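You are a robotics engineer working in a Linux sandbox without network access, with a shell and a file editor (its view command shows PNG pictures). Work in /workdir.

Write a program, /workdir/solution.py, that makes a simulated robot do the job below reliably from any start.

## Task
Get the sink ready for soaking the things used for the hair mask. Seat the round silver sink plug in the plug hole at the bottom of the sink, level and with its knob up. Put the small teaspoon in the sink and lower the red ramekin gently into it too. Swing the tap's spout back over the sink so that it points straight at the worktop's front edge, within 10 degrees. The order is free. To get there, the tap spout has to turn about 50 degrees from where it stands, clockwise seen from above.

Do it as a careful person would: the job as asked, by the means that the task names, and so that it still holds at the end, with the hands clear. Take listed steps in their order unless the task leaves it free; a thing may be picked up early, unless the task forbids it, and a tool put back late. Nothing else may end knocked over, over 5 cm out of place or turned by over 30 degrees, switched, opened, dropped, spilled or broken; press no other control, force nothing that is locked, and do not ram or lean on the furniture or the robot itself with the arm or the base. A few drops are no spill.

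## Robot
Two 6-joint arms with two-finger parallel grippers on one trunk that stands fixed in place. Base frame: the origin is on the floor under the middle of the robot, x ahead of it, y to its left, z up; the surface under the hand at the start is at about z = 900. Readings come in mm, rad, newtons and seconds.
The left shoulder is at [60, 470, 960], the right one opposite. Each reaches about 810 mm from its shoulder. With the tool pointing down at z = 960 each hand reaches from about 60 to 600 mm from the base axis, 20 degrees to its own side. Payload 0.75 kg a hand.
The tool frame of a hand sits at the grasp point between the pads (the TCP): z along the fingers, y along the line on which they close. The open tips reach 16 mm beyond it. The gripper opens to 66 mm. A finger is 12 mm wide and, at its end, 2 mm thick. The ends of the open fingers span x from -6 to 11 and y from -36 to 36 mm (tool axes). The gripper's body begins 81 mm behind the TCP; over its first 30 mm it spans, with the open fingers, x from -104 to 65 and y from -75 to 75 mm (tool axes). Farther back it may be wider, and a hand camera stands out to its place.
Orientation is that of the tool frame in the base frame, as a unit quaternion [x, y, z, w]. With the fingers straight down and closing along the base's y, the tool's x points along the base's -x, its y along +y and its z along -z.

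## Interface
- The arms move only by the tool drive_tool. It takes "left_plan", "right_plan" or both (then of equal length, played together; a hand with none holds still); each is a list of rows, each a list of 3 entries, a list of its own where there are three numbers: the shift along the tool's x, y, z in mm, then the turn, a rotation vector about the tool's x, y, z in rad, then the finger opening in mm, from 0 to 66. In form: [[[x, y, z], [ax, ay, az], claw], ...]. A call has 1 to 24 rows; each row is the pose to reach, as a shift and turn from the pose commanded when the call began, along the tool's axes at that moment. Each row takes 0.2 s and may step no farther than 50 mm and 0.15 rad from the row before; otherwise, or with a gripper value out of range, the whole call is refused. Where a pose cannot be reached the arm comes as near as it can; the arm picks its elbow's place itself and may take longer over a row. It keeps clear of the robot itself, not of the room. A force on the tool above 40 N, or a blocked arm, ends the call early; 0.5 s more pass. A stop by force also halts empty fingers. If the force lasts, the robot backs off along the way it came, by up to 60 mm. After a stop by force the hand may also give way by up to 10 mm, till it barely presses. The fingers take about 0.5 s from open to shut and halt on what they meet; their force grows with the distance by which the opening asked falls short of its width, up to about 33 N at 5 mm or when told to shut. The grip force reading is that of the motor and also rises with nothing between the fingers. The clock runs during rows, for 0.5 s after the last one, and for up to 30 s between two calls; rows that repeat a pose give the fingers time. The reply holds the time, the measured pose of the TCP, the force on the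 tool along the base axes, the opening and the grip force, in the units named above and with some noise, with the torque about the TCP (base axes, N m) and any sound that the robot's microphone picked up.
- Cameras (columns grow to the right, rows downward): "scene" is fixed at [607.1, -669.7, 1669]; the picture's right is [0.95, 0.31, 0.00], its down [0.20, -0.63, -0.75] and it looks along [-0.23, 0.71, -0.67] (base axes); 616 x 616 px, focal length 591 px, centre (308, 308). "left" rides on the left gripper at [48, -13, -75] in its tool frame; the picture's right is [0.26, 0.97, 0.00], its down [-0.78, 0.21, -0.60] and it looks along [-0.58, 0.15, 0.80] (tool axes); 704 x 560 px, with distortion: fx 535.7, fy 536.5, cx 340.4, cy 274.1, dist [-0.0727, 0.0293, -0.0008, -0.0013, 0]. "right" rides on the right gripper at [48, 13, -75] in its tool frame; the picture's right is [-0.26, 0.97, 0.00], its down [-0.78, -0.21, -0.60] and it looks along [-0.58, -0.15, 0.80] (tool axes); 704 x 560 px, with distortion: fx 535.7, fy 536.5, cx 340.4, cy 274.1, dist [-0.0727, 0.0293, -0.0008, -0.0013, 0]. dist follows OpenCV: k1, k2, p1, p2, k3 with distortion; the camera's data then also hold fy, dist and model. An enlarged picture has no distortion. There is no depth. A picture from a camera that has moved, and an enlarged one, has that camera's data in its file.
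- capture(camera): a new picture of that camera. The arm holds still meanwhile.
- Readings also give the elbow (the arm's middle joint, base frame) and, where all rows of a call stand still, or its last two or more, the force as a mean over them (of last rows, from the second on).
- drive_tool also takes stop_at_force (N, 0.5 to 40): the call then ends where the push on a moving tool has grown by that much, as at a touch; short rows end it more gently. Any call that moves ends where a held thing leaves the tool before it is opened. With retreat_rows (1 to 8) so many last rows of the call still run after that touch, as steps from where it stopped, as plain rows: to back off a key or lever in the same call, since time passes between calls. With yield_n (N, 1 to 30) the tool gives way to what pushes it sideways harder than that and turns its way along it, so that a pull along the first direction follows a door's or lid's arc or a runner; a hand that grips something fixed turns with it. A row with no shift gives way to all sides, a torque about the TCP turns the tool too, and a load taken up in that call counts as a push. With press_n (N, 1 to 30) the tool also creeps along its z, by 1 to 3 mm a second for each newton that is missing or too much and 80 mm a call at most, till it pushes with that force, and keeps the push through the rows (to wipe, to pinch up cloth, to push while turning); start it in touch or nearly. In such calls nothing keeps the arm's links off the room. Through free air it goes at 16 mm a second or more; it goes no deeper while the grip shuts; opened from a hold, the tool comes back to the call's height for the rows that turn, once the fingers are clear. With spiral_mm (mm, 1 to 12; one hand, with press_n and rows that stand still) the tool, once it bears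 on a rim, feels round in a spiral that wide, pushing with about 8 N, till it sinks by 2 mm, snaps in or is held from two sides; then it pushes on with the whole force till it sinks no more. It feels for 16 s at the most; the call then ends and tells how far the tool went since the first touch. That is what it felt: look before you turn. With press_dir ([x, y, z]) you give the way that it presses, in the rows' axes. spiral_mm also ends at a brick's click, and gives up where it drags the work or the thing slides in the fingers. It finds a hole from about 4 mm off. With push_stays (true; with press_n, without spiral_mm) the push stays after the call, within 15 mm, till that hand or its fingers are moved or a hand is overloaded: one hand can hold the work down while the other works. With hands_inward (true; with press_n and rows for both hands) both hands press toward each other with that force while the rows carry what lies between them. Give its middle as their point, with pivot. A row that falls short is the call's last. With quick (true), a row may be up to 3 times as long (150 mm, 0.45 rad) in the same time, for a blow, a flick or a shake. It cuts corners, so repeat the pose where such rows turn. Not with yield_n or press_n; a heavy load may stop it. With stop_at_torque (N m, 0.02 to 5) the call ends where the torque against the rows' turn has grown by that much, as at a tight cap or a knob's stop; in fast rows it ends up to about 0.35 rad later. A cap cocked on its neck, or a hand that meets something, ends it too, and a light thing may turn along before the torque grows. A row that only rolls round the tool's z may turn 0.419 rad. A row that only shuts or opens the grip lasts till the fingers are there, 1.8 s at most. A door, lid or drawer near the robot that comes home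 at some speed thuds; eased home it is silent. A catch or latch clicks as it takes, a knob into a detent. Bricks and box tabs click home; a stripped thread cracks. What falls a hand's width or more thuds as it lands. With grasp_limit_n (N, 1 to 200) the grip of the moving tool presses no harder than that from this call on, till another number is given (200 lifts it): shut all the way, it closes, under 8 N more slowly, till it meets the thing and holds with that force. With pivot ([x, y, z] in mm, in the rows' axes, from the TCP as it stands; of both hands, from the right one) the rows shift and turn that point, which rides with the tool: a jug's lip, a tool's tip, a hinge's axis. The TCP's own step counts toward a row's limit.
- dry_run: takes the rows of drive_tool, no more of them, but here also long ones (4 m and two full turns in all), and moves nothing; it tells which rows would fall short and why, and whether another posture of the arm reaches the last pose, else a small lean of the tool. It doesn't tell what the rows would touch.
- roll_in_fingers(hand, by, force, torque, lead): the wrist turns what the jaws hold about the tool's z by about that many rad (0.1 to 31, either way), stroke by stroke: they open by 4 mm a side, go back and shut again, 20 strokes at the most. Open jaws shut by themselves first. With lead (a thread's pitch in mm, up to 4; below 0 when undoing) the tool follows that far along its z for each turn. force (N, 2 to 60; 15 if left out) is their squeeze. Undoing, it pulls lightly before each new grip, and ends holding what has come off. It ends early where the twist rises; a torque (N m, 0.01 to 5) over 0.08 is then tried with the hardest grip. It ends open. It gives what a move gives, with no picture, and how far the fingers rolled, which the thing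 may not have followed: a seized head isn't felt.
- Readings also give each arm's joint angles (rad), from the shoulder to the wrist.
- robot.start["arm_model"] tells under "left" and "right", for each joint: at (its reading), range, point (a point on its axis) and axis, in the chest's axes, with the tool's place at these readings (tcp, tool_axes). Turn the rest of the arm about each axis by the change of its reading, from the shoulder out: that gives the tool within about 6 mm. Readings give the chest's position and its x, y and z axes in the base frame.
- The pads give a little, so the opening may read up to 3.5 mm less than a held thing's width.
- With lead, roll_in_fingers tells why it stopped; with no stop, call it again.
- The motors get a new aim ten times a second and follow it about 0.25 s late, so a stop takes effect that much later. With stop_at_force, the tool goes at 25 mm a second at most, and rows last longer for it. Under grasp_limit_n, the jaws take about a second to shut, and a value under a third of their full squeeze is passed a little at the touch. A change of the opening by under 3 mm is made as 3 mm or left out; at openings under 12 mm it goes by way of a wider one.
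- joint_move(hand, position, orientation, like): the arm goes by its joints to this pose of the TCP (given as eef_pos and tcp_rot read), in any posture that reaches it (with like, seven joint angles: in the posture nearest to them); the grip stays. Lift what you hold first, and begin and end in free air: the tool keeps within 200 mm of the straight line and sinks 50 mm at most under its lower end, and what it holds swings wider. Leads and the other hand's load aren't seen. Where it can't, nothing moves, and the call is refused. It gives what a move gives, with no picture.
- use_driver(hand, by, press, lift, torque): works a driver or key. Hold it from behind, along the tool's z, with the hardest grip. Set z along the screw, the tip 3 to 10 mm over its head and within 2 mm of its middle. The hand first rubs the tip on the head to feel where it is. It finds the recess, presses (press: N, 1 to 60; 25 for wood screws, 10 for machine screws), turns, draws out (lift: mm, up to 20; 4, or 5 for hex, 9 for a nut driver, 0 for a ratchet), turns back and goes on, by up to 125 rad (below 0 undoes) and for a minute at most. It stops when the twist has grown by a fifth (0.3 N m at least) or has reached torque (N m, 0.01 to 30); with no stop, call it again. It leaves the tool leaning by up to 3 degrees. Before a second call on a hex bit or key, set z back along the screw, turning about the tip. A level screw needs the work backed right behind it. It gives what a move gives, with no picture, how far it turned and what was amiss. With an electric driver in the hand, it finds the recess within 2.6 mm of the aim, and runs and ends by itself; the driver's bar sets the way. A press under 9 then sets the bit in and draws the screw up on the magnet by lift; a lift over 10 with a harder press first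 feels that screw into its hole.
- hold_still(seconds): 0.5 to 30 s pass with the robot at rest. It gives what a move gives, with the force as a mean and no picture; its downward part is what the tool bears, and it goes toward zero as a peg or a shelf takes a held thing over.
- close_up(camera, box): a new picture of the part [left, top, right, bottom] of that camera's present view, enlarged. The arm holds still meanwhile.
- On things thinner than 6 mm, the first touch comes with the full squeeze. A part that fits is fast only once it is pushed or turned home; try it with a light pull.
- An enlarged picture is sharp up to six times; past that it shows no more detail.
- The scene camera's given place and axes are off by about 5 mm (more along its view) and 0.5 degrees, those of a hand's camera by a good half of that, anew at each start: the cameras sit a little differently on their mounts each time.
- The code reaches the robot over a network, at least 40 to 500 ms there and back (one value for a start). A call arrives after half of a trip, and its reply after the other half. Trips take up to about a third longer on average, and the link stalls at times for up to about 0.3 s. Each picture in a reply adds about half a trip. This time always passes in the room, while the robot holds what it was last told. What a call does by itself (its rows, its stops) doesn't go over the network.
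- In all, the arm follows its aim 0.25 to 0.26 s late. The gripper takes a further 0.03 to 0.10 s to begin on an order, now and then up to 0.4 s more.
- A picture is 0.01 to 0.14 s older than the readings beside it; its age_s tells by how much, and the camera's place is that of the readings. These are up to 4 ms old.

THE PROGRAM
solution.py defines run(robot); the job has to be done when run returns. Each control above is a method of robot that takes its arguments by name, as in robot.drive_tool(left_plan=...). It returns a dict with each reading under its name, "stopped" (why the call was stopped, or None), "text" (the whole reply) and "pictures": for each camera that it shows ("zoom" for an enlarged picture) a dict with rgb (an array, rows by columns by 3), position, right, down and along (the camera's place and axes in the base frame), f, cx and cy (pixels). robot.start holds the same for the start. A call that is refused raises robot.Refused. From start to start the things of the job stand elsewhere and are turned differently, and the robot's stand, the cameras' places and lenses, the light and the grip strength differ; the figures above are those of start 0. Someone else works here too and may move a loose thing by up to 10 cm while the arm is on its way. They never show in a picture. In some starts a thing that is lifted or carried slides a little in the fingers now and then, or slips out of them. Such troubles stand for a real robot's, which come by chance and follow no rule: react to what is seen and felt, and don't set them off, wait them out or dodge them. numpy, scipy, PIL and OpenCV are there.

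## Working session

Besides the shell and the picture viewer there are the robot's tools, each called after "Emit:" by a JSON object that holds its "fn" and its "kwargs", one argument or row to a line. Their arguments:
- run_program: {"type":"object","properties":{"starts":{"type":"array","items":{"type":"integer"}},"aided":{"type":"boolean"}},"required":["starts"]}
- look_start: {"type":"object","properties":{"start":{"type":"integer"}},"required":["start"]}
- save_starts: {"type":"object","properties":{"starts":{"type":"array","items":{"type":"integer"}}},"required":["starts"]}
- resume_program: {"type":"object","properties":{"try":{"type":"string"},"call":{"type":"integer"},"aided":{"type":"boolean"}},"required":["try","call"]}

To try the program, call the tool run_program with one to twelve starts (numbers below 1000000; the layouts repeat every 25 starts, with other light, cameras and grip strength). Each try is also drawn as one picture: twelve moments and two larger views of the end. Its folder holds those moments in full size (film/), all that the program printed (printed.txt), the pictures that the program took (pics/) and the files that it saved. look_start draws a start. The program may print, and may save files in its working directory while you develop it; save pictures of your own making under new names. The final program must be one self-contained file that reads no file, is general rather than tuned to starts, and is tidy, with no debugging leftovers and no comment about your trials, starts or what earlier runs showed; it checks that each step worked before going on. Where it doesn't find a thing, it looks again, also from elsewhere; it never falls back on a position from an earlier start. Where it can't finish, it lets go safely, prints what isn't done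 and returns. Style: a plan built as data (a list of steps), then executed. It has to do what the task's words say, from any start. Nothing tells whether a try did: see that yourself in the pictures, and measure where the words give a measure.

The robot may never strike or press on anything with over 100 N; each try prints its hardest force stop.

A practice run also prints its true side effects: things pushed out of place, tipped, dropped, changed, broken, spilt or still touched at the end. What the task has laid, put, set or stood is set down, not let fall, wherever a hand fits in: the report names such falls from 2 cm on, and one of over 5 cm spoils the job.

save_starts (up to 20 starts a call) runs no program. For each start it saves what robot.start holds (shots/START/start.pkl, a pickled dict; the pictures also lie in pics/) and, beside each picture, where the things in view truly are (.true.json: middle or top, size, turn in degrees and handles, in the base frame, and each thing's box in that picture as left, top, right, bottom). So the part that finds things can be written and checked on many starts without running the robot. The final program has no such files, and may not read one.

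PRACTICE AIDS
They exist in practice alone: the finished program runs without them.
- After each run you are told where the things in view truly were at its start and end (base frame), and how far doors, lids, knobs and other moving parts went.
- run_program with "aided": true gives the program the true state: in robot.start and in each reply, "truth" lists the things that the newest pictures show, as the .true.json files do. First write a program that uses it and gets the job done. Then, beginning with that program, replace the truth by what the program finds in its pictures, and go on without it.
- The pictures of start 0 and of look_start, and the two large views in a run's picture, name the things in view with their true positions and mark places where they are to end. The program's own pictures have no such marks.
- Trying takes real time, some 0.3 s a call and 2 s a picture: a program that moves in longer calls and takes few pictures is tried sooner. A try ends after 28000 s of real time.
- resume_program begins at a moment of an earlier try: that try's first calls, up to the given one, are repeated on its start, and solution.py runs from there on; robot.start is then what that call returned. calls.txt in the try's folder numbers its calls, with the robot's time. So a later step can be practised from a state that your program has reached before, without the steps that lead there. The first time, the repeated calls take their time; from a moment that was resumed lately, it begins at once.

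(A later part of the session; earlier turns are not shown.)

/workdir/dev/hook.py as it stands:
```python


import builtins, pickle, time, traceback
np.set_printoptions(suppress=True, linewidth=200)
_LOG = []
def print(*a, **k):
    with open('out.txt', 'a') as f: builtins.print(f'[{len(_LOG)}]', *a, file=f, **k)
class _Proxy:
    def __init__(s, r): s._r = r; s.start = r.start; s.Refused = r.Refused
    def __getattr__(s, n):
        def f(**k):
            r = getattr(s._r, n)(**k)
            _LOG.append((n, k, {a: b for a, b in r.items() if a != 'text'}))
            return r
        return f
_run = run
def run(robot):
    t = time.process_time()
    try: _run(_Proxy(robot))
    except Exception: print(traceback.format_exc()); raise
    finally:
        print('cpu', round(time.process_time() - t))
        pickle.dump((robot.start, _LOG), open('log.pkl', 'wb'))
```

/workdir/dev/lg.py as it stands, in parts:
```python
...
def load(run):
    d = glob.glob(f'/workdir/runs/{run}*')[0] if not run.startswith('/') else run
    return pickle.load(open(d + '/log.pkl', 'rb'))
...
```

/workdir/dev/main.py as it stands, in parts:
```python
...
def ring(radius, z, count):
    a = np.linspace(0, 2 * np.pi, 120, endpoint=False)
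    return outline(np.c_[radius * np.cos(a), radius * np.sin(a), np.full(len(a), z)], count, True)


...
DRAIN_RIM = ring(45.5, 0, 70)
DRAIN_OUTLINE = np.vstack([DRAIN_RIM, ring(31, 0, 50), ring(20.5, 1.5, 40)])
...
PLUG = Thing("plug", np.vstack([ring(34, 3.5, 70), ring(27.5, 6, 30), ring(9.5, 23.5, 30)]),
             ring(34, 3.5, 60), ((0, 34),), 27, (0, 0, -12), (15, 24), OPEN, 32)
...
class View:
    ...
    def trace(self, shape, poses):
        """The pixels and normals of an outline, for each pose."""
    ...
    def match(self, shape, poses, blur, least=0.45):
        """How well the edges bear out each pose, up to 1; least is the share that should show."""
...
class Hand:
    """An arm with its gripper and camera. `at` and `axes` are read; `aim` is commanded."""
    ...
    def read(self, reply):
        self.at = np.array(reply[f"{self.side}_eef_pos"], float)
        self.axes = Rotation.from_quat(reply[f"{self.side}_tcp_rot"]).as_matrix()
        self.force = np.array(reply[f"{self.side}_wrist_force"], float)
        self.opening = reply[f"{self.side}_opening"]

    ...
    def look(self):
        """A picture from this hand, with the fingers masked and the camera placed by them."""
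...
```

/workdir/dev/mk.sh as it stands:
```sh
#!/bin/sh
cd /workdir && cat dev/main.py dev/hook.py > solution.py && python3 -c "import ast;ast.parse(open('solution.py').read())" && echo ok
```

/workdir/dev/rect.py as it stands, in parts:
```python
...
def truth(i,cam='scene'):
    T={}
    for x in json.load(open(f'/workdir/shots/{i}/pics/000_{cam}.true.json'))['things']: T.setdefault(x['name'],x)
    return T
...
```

View /tmp/a.png

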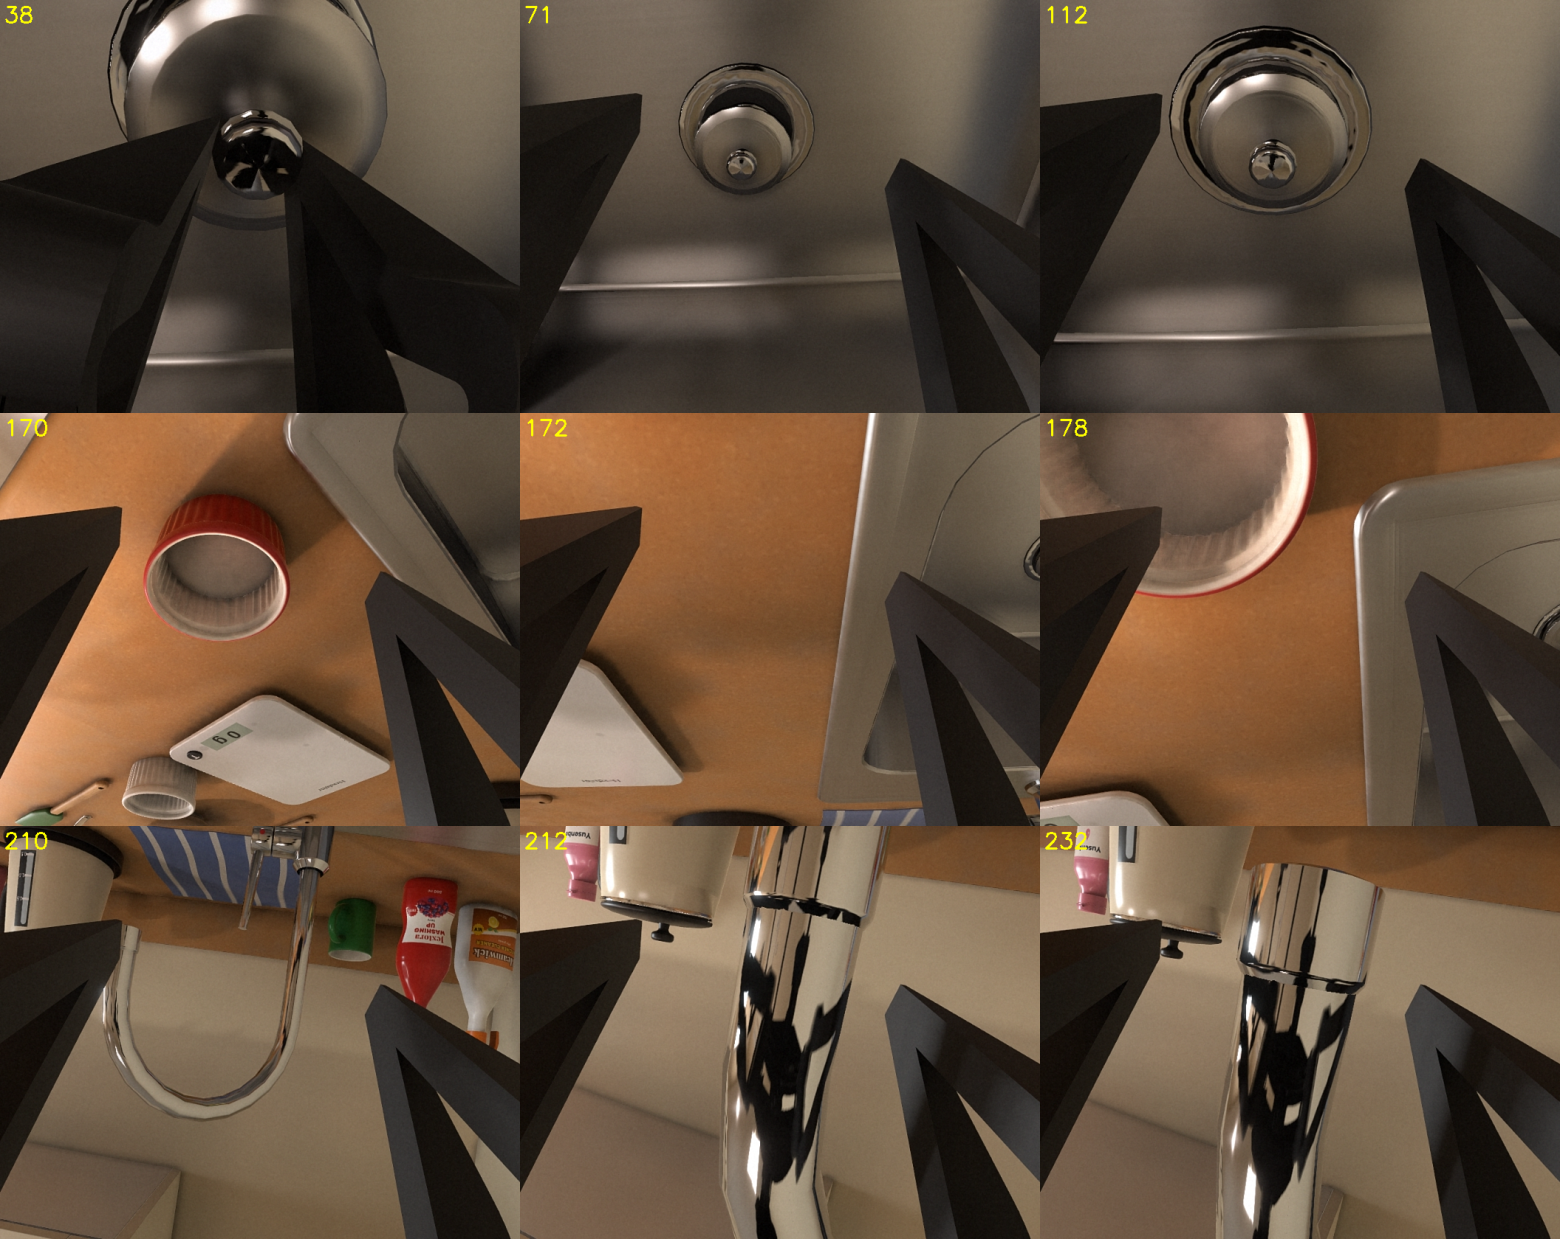

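```bash
cd /workdir && python3 - <<'E'
import sys; sys.path.insert(0,'dev')
from lg import *
start,log=load('007_start3')
for i in list(range(36,67))+list(range(84,110)):
    n,k,r=log[i-1]
    if 'left_eef_pos' in r: print(i,round(r['clock'],1),r['left_eef_pos'],r['left_wrist_force'],r['left_wrist_torque'],r['left_joint angles'],r['left_elbow'])
print(start['arm_model']['left'])
E
ls runs/007_start3/film; cat runs/007_start3/calls.txt | sed -n 40,50p
```

```text
36 52.6 [585.1, 336.0, 981.7] [-29.8, 7.6, -9.1] [-0.07, -0.46, -0.02] [0.251, 0.737, 0.0, 0.703, -0.005, 1.707, -0.005] [298.0, 408.8, 1141.9]
37 56.1 [632.6, 325.6, 787.9] [-31.3, 6.7, 2.6] [0.06, -0.04, -0.05] [0.25, 1.126, 0.0, 0.604, -0.005, 1.422, -0.002] [347.1, 396.9, 1034.9]
39 57.5 [636.1, 324.7, 787.6] [-33.1, 8.1, 1.5] [-0.06, -0.45, -0.02] [0.248, 1.154, 0.0, 0.552, -0.005, 1.445, -0.002] [348.9, 396.8, 1027.2]
40 58.4 [637.4, 324.2, 788.3] [-25.6, 7.2, 2.6] [-0.04, -0.35, -0.03] [0.25, 1.161, 0.0, 0.534, -0.005, 1.454, 0.002] [350.0, 396.1, 1025.0]
41 59.4 [634.8, 323.6, 783.6] [17.4, -3.9, 0.9] [0.16, 0.41, -0.01] [0.251, 1.166, 0.0, 0.541, -0.005, 1.452, 0.003] [350.1, 396.0, 1023.8]
42 61.0 [635.6, 323.2, 777.8] [-20.3, 5.6, 3.5] [0.12, 0.43, 0.01] [0.251, 1.166, 0.0, 0.559, -0.005, 1.426, 0.003] [350.1, 396.0, 1023.8]
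43 61.9 [637.0, 322.7, 776.9] [6.9, -1.4, 4.8] [0.18, 0.42, -0.02] [0.251, 1.168, 0.0, 0.559, -0.005, 1.417, 0.003] [349.9, 396.1, 1022.9]
44 62.8 [636.9, 322.6, 776.7] [-15.9, 4.9, 6.4] [0.1, 0.38, -0.05] [0.251, 1.168, 0.0, 0.56, -0.005, 1.415, 0.003] [349.9, 396.1, 1022.9]
45 63.7 [637.3, 322.4, 776.6] [-21.1, 5.5, 6.1] [0.14, 0.39, 0.02] [0.251, 1.166, 0.0, 0.56, -0.005, 1.414, 0.003] [349.9, 395.0, 1022.8]
46 64.8 [637.5, 322.3, 774.7] [-13.6, 3.7, 6.4] [0.11, 0.36, -0.03] [0.251, 1.168, 0.0, 0.564, -0.005, 1.407, 0.005] [349.9, 395.0, 1022.8]
47 65.7 [637.6, 322.2, 774.6] [-28.1, 7.2, 7.4] [0.09, 0.12, -0.04] [0.251, 1.168, 0.0, 0.565, -0.005, 1.403, 0.005] [349.9, 395.0, 1022.8]
48 66.6 [638.5, 322.1, 774.6] [-20.8, 5.8, 8.2] [0.17, 0.42, -0.03] [0.253, 1.168, 0.0, 0.565, -0.005, 1.401, 0.005] [349.9, 395.0, 1022.8]
49 67.5 [639.1, 321.6, 774.6] [-18.8, 4.5, 8.8] [0.16, 0.45, 0.0] [0.253, 1.168, 0.0, 0.564, -0.005, 1.396, 0.005] [349.9, 395.0, 1022.8]
50 68.5 [640.0, 321.1, 773.9] [-7.3, 3.4, 9.0] [0.13, 0.48, -0.04] [0.253, 1.169, 0.0, 0.564, -0.005, 1.391, 0.005] [349.9, 395.1, 1021.9]
51 69.5 [638.9, 321.5, 771.1] [-26.6, 6.4, 8.6] [0.1, 0.27, -0.02] [0.253, 1.169, 0.0, 0.574, -0.005, 1.386, 0.005] [349.9, 395.1, 1021.9]
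52 70.4 [639.4, 321.3, 771.0] [-20.5, 5.7, 10.5] [0.17, 0.44, -0.02] [0.253, 1.169, 0.0, 0.572, -0.005, 1.384, 0.005] [349.9, 395.1, 1021.9]
53 71.5 [639.7, 321.3, 769.8] [-28.3, 7.8, 11.2] [0.13, 0.38, 0.03] [0.253, 1.171, 0.0, 0.576, -0.005, 1.377, 0.005] [349.9, 395.1, 1021.9]
54 72.4 [640.1, 321.2, 769.8] [-23.1, 7.5, 11.5] [0.15, 0.46, -0.01] [0.253, 1.171, 0.0, 0.576, -0.003, 1.375, 0.005] [349.9, 395.1, 1021.9]
55 73.5 [640.4, 321.0, 771.4] [-27.2, 5.9, -0.2] [-0.03, -0.45, -0.02] [0.253, 1.168, 0.0, 0.576, -0.003, 1.377, 0.005] [350.0, 394.9, 1023.0]
56 74.5 [640.5, 321.0, 771.8] [-24.3, 6.5, -0.2] [-0.02, -0.48, -0.01] [0.253, 1.168, 0.0, 0.574, -0.003, 1.377, 0.005] [350.0, 394.9, 1023.0]
57 75.6 [642.8, 320.4, 774.9] [9.5, -1.9, 2.7] [0.19, 0.35, -0.01] [0.253, 1.169, 0.0, 0.56, -0.003, 1.381, 0.005] [349.9, 395.1, 1022.1]
58 76.5 [642.3, 320.6, 772.2] [11.6, -2.6, 2.9] [0.17, 0.44, -0.03] [0.253, 1.169, 0.0, 0.569, -0.003, 1.372, 0.005] [349.9, 395.1, 1022.1]
59 77.4 [642.1, 320.6, 772.1] [-27.9, 7.4, 3.7] [0.04, -0.01, -0.01] [0.253, 1.168, 0.0, 0.574, -0.003, 1.37, 0.005] [350.1, 394.9, 1023.0]
60 78.3 [642.4, 320.5, 772.2] [-17.3, 4.3, 5.7] [0.16, 0.41, -0.03] [0.253, 1.169, 0.0, 0.572, -0.003, 1.37, 0.005] [350.1, 394.9, 1023.0]
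61 79.4 [642.5, 320.5, 772.3] [-33.6, 8.9, 6.1] [0.16, 0.38, -0.03] [0.253, 1.168, 0.0, 0.572, -0.003, 1.368, 0.005] [350.1, 394.9, 1023.0]
62 80.3 [643.7, 320.4, 770.8] [-25.1, 7.0, 5.9] [0.09, 0.18, 0.04] [0.253, 1.169, 0.0, 0.576, -0.003, 1.358, 0.005] [350.1, 395.1, 1022.1]
63 81.2 [645.0, 319.9, 770.8] [1.5, -1.4, 6.1] [0.14, 0.43, -0.01] [0.253, 1.171, 0.0, 0.574, -0.003, 1.354, 0.005] [350.1, 395.1, 1022.1]
64 82.1 [648.5, 319.2, 780.5] [-37.8, 8.7, 3.8] [0.01, -0.4, -0.01] [0.253, 1.164, 0.0, 0.555, -0.003, 1.365, 0.005] [350.0, 395.1, 1023.9]
65 83.6 [647.8, 319.2, 776.2] [11.0, -2.4, 2.7] [0.19, 0.47, -0.03] [0.253, 1.168, 0.0, 0.56, -0.003, 1.358, 0.005] [350.0, 395.0, 1023.1]
66 85.5 [630.2, 323.8, 803.5] [28.6, -7.8, -5.8] [-0.07, -0.46, 0.0] [0.253, 1.042, 0.0, 0.721, -0.003, 1.354, 0.005] [340.0, 398.1, 1060.0]
84 108.0 [642.3, 320.2, 759.9] [3.2, -0.9, 4.7] [0.23, 0.39, 0.05] [0.251, 0.963, 0.0, 1.051, -0.002, 0.874, 0.009] [332.0, 400.0, 1082.1]
85 109.5 [635.1, 322.1, 766.3] [13.0, -3.6, -8.6] [-0.09, -0.46, -0.04] [0.253, 0.949, 0.0, 1.051, -0.002, 0.927, 0.007] [330.0, 399.9, 1086.0]
86 111.0 [634.1, 322.4, 790.6] [-0.6, -0.1, -8.8] [-0.05, -0.43, -0.03] [0.253, 0.908, 0.0, 1.044, -0.002, 0.983, 0.007] [324.0, 402.0, 1098.1]
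87 111.9 [626.1, 324.3, 795.5] [25.6, -8.1, -6.6] [0.17, 0.39, -0.02] [0.253, 0.866, 0.0, 1.112, -0.002, 0.953, 0.007] [318.1, 402.9, 1109.0]
89 113.3 [630.3, 325.1, 801.8] [-10.9, 3.1, -5.5] [-0.05, -0.42, -0.01] [0.25, 0.86, 0.0, 1.1, 0.0, 0.956, 0.003] [317.9, 404.1, 1110.0]
90 114.2 [631.6, 324.7, 803.3] [-10.6, 2.4, -2.6] [0.1, 0.08, 0.01] [0.25, 0.86, 0.0, 1.094, 0.0, 0.958, 0.003] [317.9, 404.1, 1110.0]
91 115.2 [633.6, 324.5, 803.9] [-10.7, 0.7, 1.7] [0.2, 0.43, -0.03] [0.25, 0.86, 0.0, 1.094, 0.0, 0.948, 0.003] [317.9, 404.1, 1110.0]
92 116.1 [636.5, 324.0, 804.3] [6.2, -1.2, 3.7] [0.18, 0.4, -0.02] [0.248, 0.862, 0.0, 1.094, 0.0, 0.932, 0.002] [318.1, 405.0, 1109.9]
93 117.2 [632.1, 325.3, 794.4] [8.9, -1.5, 3.2] [0.13, 0.43, -0.01] [0.248, 0.862, 0.0, 1.126, 0.0, 0.904, 0.003] [318.1, 405.0, 1109.9]
94 119.1 [632.2, 325.2, 774.1] [-4.7, 0.5, 4.7] [0.16, 0.49, 0.0] [0.248, 0.895, 0.0, 1.134, 0.0, 0.857, 0.003] [323.0, 403.1, 1101.0]
95 120.0 [632.8, 325.1, 773.5] [0.4, -0.4, 5.5] [0.16, 0.42, -0.04] [0.248, 0.897, 0.0, 1.134, 0.0, 0.853, 0.003] [323.0, 403.1, 1101.0]
96 121.0 [633.2, 325.2, 772.5] [3.7, -1.3, 4.2] [0.16, 0.46, -0.02] [0.248, 0.899, 0.0, 1.136, 0.0, 0.848, 0.003] [324.2, 402.9, 1100.0]
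97 121.9 [632.8, 325.1, 769.8] [0.0, -0.2, 4.2] [0.16, 0.38, -0.01] [0.248, 0.904, 0.0, 1.136, 0.0, 0.845, 0.003] [324.0, 403.1, 1099.0]
98 122.8 [632.2, 325.4, 766.7] [-5.5, 1.3, 5.0] [0.14, 0.46, 0.02] [0.248, 0.909, 0.0, 1.136, 0.0, 0.843, 0.003] [325.0, 403.0, 1096.9]
99 123.7 [632.2, 325.3, 764.2] [-5.9, 0.8, 6.1] [0.21, 0.43, -0.02] [0.248, 0.915, 0.0, 1.136, 0.0, 0.838, 0.003] [326.0, 403.2, 1095.9]
100 124.6 [632.6, 325.2, 763.7] [-0.3, 0.0, 4.9] [0.2, 0.44, -0.01] [0.248, 0.915, 0.0, 1.136, 0.0, 0.834, 0.003] [326.0, 403.2, 1095.9]
101 125.7 [632.6, 325.5, 762.2] [2.4, 0.3, 4.6] [0.13, 0.46, -0.05] [0.248, 0.916, 0.0, 1.138, 0.0, 0.829, 0.003] [326.2, 403.1, 1094.9]
102 126.6 [632.4, 325.4, 760.5] [2.4, -1.1, 5.1] [0.12, 0.47, -0.02] [0.248, 0.92, 0.0, 1.14, 0.0, 0.826, 0.003] [325.9, 402.9, 1094.1]
103 127.5 [632.7, 325.4, 760.0] [1.7, 0.1, 7.0] [0.13, 0.54, 0.02] [0.248, 0.92, 0.0, 1.14, 0.0, 0.822, 0.002] [325.9, 402.9, 1094.1]
104 128.4 [633.1, 325.2, 759.6] [-6.8, 1.7, 8.1] [0.22, 0.51, 0.07] [0.248, 0.922, 0.0, 1.14, 0.0, 0.82, 0.002] [327.1, 403.0, 1093.9]
105 129.3 [633.2, 325.2, 759.5] [-13.4, 3.6, 10.8] [0.18, 0.51, -0.04] [0.248, 0.922, 0.0, 1.14, 0.0, 0.819, 0.002] [327.1, 403.0, 1093.9]
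106 130.3 [633.3, 325.2, 759.8] [1.4, -1.0, 0.8] [0.1, -0.38, 0.03] [0.248, 0.922, 0.0, 1.14, 0.0, 0.82, 0.002] [327.1, 403.0, 1093.9]
107 131.8 [633.1, 325.1, 759.9] [0.5, -0.4, -1.1] [-0.04, -0.41, -0.03] [0.248, 0.922, 0.0, 1.14, 0.002, 0.82, 0.002] [327.1, 403.0, 1093.9]
108 133.3 [626.8, 326.6, 760.0] [22.1, -5.8, -8.7] [-0.08, -0.47, -0.02] [0.246, 0.911, 0.0, 1.157, 0.002, 0.834, 0.002] [325.1, 402.9, 1097.0]
109 135.3 [617.1, 329.1, 798.5] [22.0, -5.5, -7.5] [-0.1, -0.46, 0.0] [0.246, 0.806, 0.0, 1.222, 0.002, 0.873, 0.002] [310.0, 407.0, 1125.1]
{'at': [-0.00209, -0.33615, 0.0, 1.58493, -0.00087, 1.89962, -0.00052], 'range': [[-3.05433, 3.05433], [-1.81514, 1.22173], [0.0, 0.0], [0.03491, 3.10669], [-3.05433, 3.05433], [-1.8326, 2.19911], [-3.05433, 3.05433]], 'point': [[60.0, 470.0, -48.0], [60.0, 470.0, 0.0], [60.0, 470.0, 0.0], [17.3, 469.9, 302.9], [207.0, 470.3, 366.2], [301.8, 470.5, 397.8], [301.1, 470.6, 293.1]], 'axis': [[0.0, 0.0, -1.0], [-0.0021, 1.0, 0.0], [0.0, 0.0, 0.0], [-0.0021, 1.0, 0.0], [-0.9486, -0.002, -0.3165], [-0.0024, 1.0, 0.0009], [0.0068, -0.0008, 1.0]], 'slides': [False, False, False, False, False, False, False], 'tcp': [300.5, 470.7, 198.1], 'tool_axes': [[-1.0, -0.0026, 0.006], [-0.0026, 1.0, 0.0009], [-0.006, 0.0008, -1.0]]}
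00_0s.png
01_18s.png
02_35s.png
03_53s.png
04_74s.png
05_98s.png
06_124s.png
07_157s.png
08_194s.png
09_230s.png
10_288s.png
11_352s.png
40 58.4 s drive_tool
41 59.4 s drive_tool
42 61.0 s drive_tool
43 61.9 s drive_tool
44 62.8 s drive_tool
45 63.7 s drive_tool
46 64.8 s drive_tool
47 65.7 s drive_tool
48 66.6 s drive_tool
49 67.5 s drive_tool
50 68.5 s drive_tool
```

```bash
cd /workdir
sed -i "s/{a: b for a, b in r.items() if a != 'text'}/dict(r)/" dev/hook.py
cat > dev/ov.py <<'E'
import sys; sys.path.insert(0,'/workdir/dev')
from lg import *
import main as M
from main import *
def view_at(start, log, idx, side='left'):
    """Rebuild the calibrated view of call idx (1-based)."""
    class Rb: pass
    rb = Rb(); rb.start = start
    h = Hand(rb, side); v = None
    for i, (n, k, r) in enumerate(log[:idx]):
        if side + '_eef_pos' in r: h.read(r)
        if n == 'capture' and k['camera'] == side and (h.looks < 6 or i == idx - 1):
            rb.capture = lambda camera, r=r: r
            v = h.look()
    return v, h
def draw(im, view, shape, pose, col=(0, 255, 0), s=1):
    uv, n = view.trace(shape, np.array(pose, float)[None])
    for u in uv[0]: cv2.circle(im, (int((u[0] + .5) * s * 8), int((u[1] + .5) * s * 8)), 10, col, -1, cv2.LINE_AA, 3)
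    return im
E
python3 - <<'E'
import sys; sys.path.insert(0,'/workdir/dev')
from ov import *
start,log=load('007_start3')
v,h=view_at(start,log,112)
im=cv2.resize(v.rgb,None,fx=3,fy=3,interpolation=cv2.INTER_CUBIC)
draw(im,v,DRAIN_RIM,[635.31,327.28,723.66,0.07,-0.06,0],s=3)
draw(im,v,PLUG.outline,[638.44,326.66,731.66,-0.02,-0.05,0],(255,0,0),s=3)
v2,h=view_at(start,log,8)
im2=cv2.resize(v2.rgb,None,fx=3,fy=3,interpolation=cv2.INTER_CUBIC)
draw(im2,v2,DRAIN_OUTLINE,[630.45,325.1,731.17,-0.01,-0.07,0],s=3)
cv2.imwrite('/tmp/a.png',np.hstack([im[:1000,480:1400],im2[:1000,400:1480]])[...,::-1])
E
```

```text
(no output)
```

View /tmp/a.png

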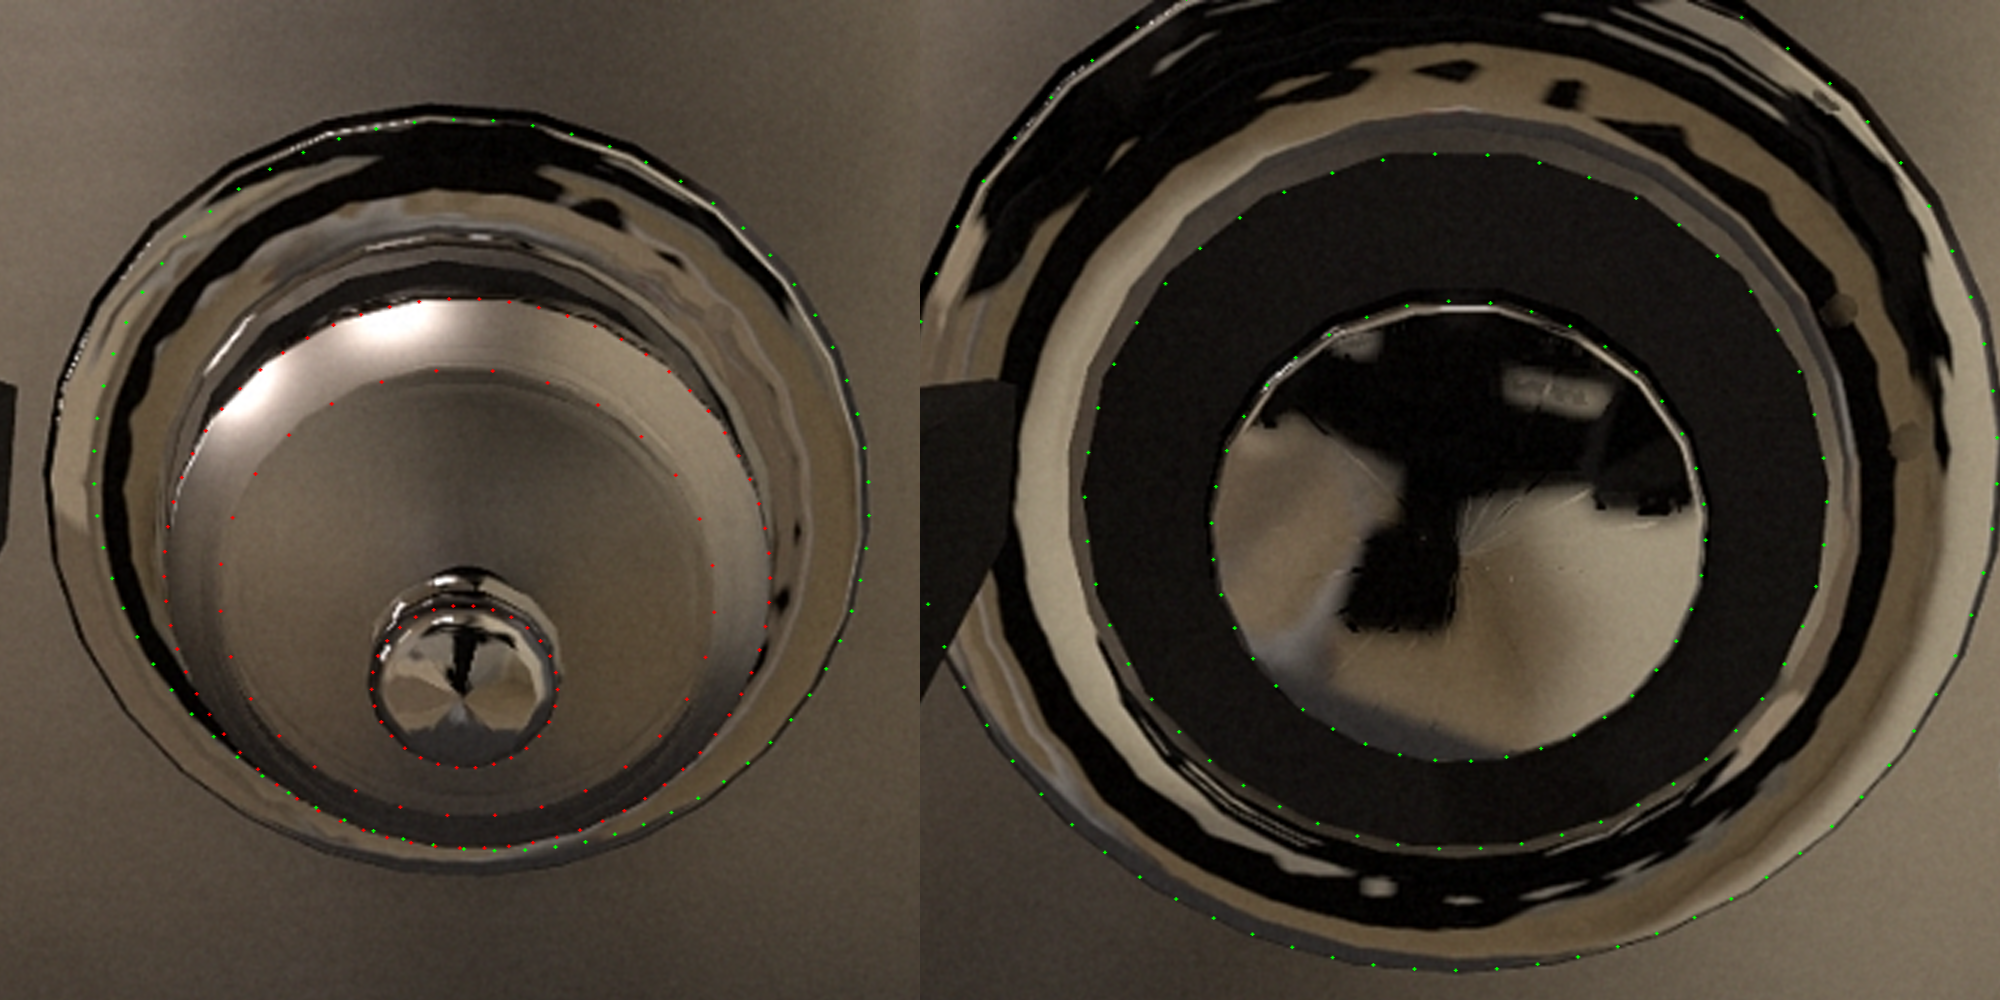

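```bash
cd /workdir && python3 - <<'E'
import sys,json,glob; sys.path.insert(0,'dev')
from rect import truth
import numpy as np
for i in range(25):
    t=truth(i)
    if i==0: print(type(t), t if not isinstance(t,dict) else list(t)[:12])
    break
E
cat dev/rect.py | head -40
```

```text
<class 'dict'> ['plug', 'kitchen sink plug hole', 'teaspoon', 'sink bowl', 'ramekin', 'tap spout', 'dish brush', 'silicone spatula', 'kitchen scale tare button', 'egg bowl', 'egg']
import pickle,json,numpy as np,cv2
def projc(c,P):
    d=np.asarray(P,float)-c['position']
    x,y,z=d@c['right'],d@c['down'],d@c['along']
    x=x/z;y=y/z
    if 'dist' in c and c['dist'] is not None:
        k1,k2,p1,p2,k3=c['dist']; r2=x*x+y*y; g=1+k1*r2+k2*r2*r2+k3*r2**3
        x,y=x*g+2*p1*x*y+p2*(r2+2*x*x),y*g+p1*(r2+2*y*y)+2*p2*x*y
    return np.stack([c['cx']+c['f']*x,c['cy']+c.get('fy',c['f'])*y],-1)
def rect(c,xs,ys,z):
    X,Y=np.meshgrid(xs,ys); U=projc(c,np.stack([X,Y,X*0+z],-1)).astype(np.float32)
    return cv2.remap(c['rgb'],U[...,0],U[...,1],cv2.INTER_LINEAR)
def truth(i,cam='scene'):
    T={}
    for x in json.load(open(f'/workdir/shots/{i}/pics/000_{cam}.true.json'))['things']: T.setdefault(x['name'],x)
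    return T
def start(i): return pickle.load(open(f'/workdir/shots/{i}/start.pkl','rb'))
```

```bash
cd /workdir && python3 - <<'E'
import sys; sys.path.insert(0,'/workdir/dev')
from ov import *
start,log=load('007_start3')
v,h=view_at(start,log,112)
plug=np.array([638.44,326.66,731.66,-0.02,-0.05,0])
for r in (44.5,45,45.5,46,46.5):
  for z in (0,1.5):
    g=np.array([(x,y,0) for x in np.arange(-20,20.1,.5) for y in np.arange(-20,20.1,.5)])
    sh=Rotation.from_rotvec(plug[3:]).apply(g)
    val=v.match(ring(r,z,70),plug+np.c_[sh,np.zeros((len(g),3))],1.2)
    print(r,z,g[val.argmax()],val.max().round(2))
E
```

```text
44.5 0 [-6. -2.  0.] 0.7
44.5 1.5 [-6.5 -1.   0. ] 0.77
45 0 [-6. -1.  0.] 0.79
45 1.5 [-5.5 -1.   0. ] 0.87
45.5 0 [-5. -1.  0.] 0.9
45.5 1.5 [-5.5 -1.   0. ] 0.93
46 0 [-5. -1.  0.] 0.93
46 1.5 [-6. -1.  0.] 0.86
46.5 0 [-5.5 -1.   0. ] 0.8
46.5 1.5 [-6.5  0.   0. ] 0.5
```

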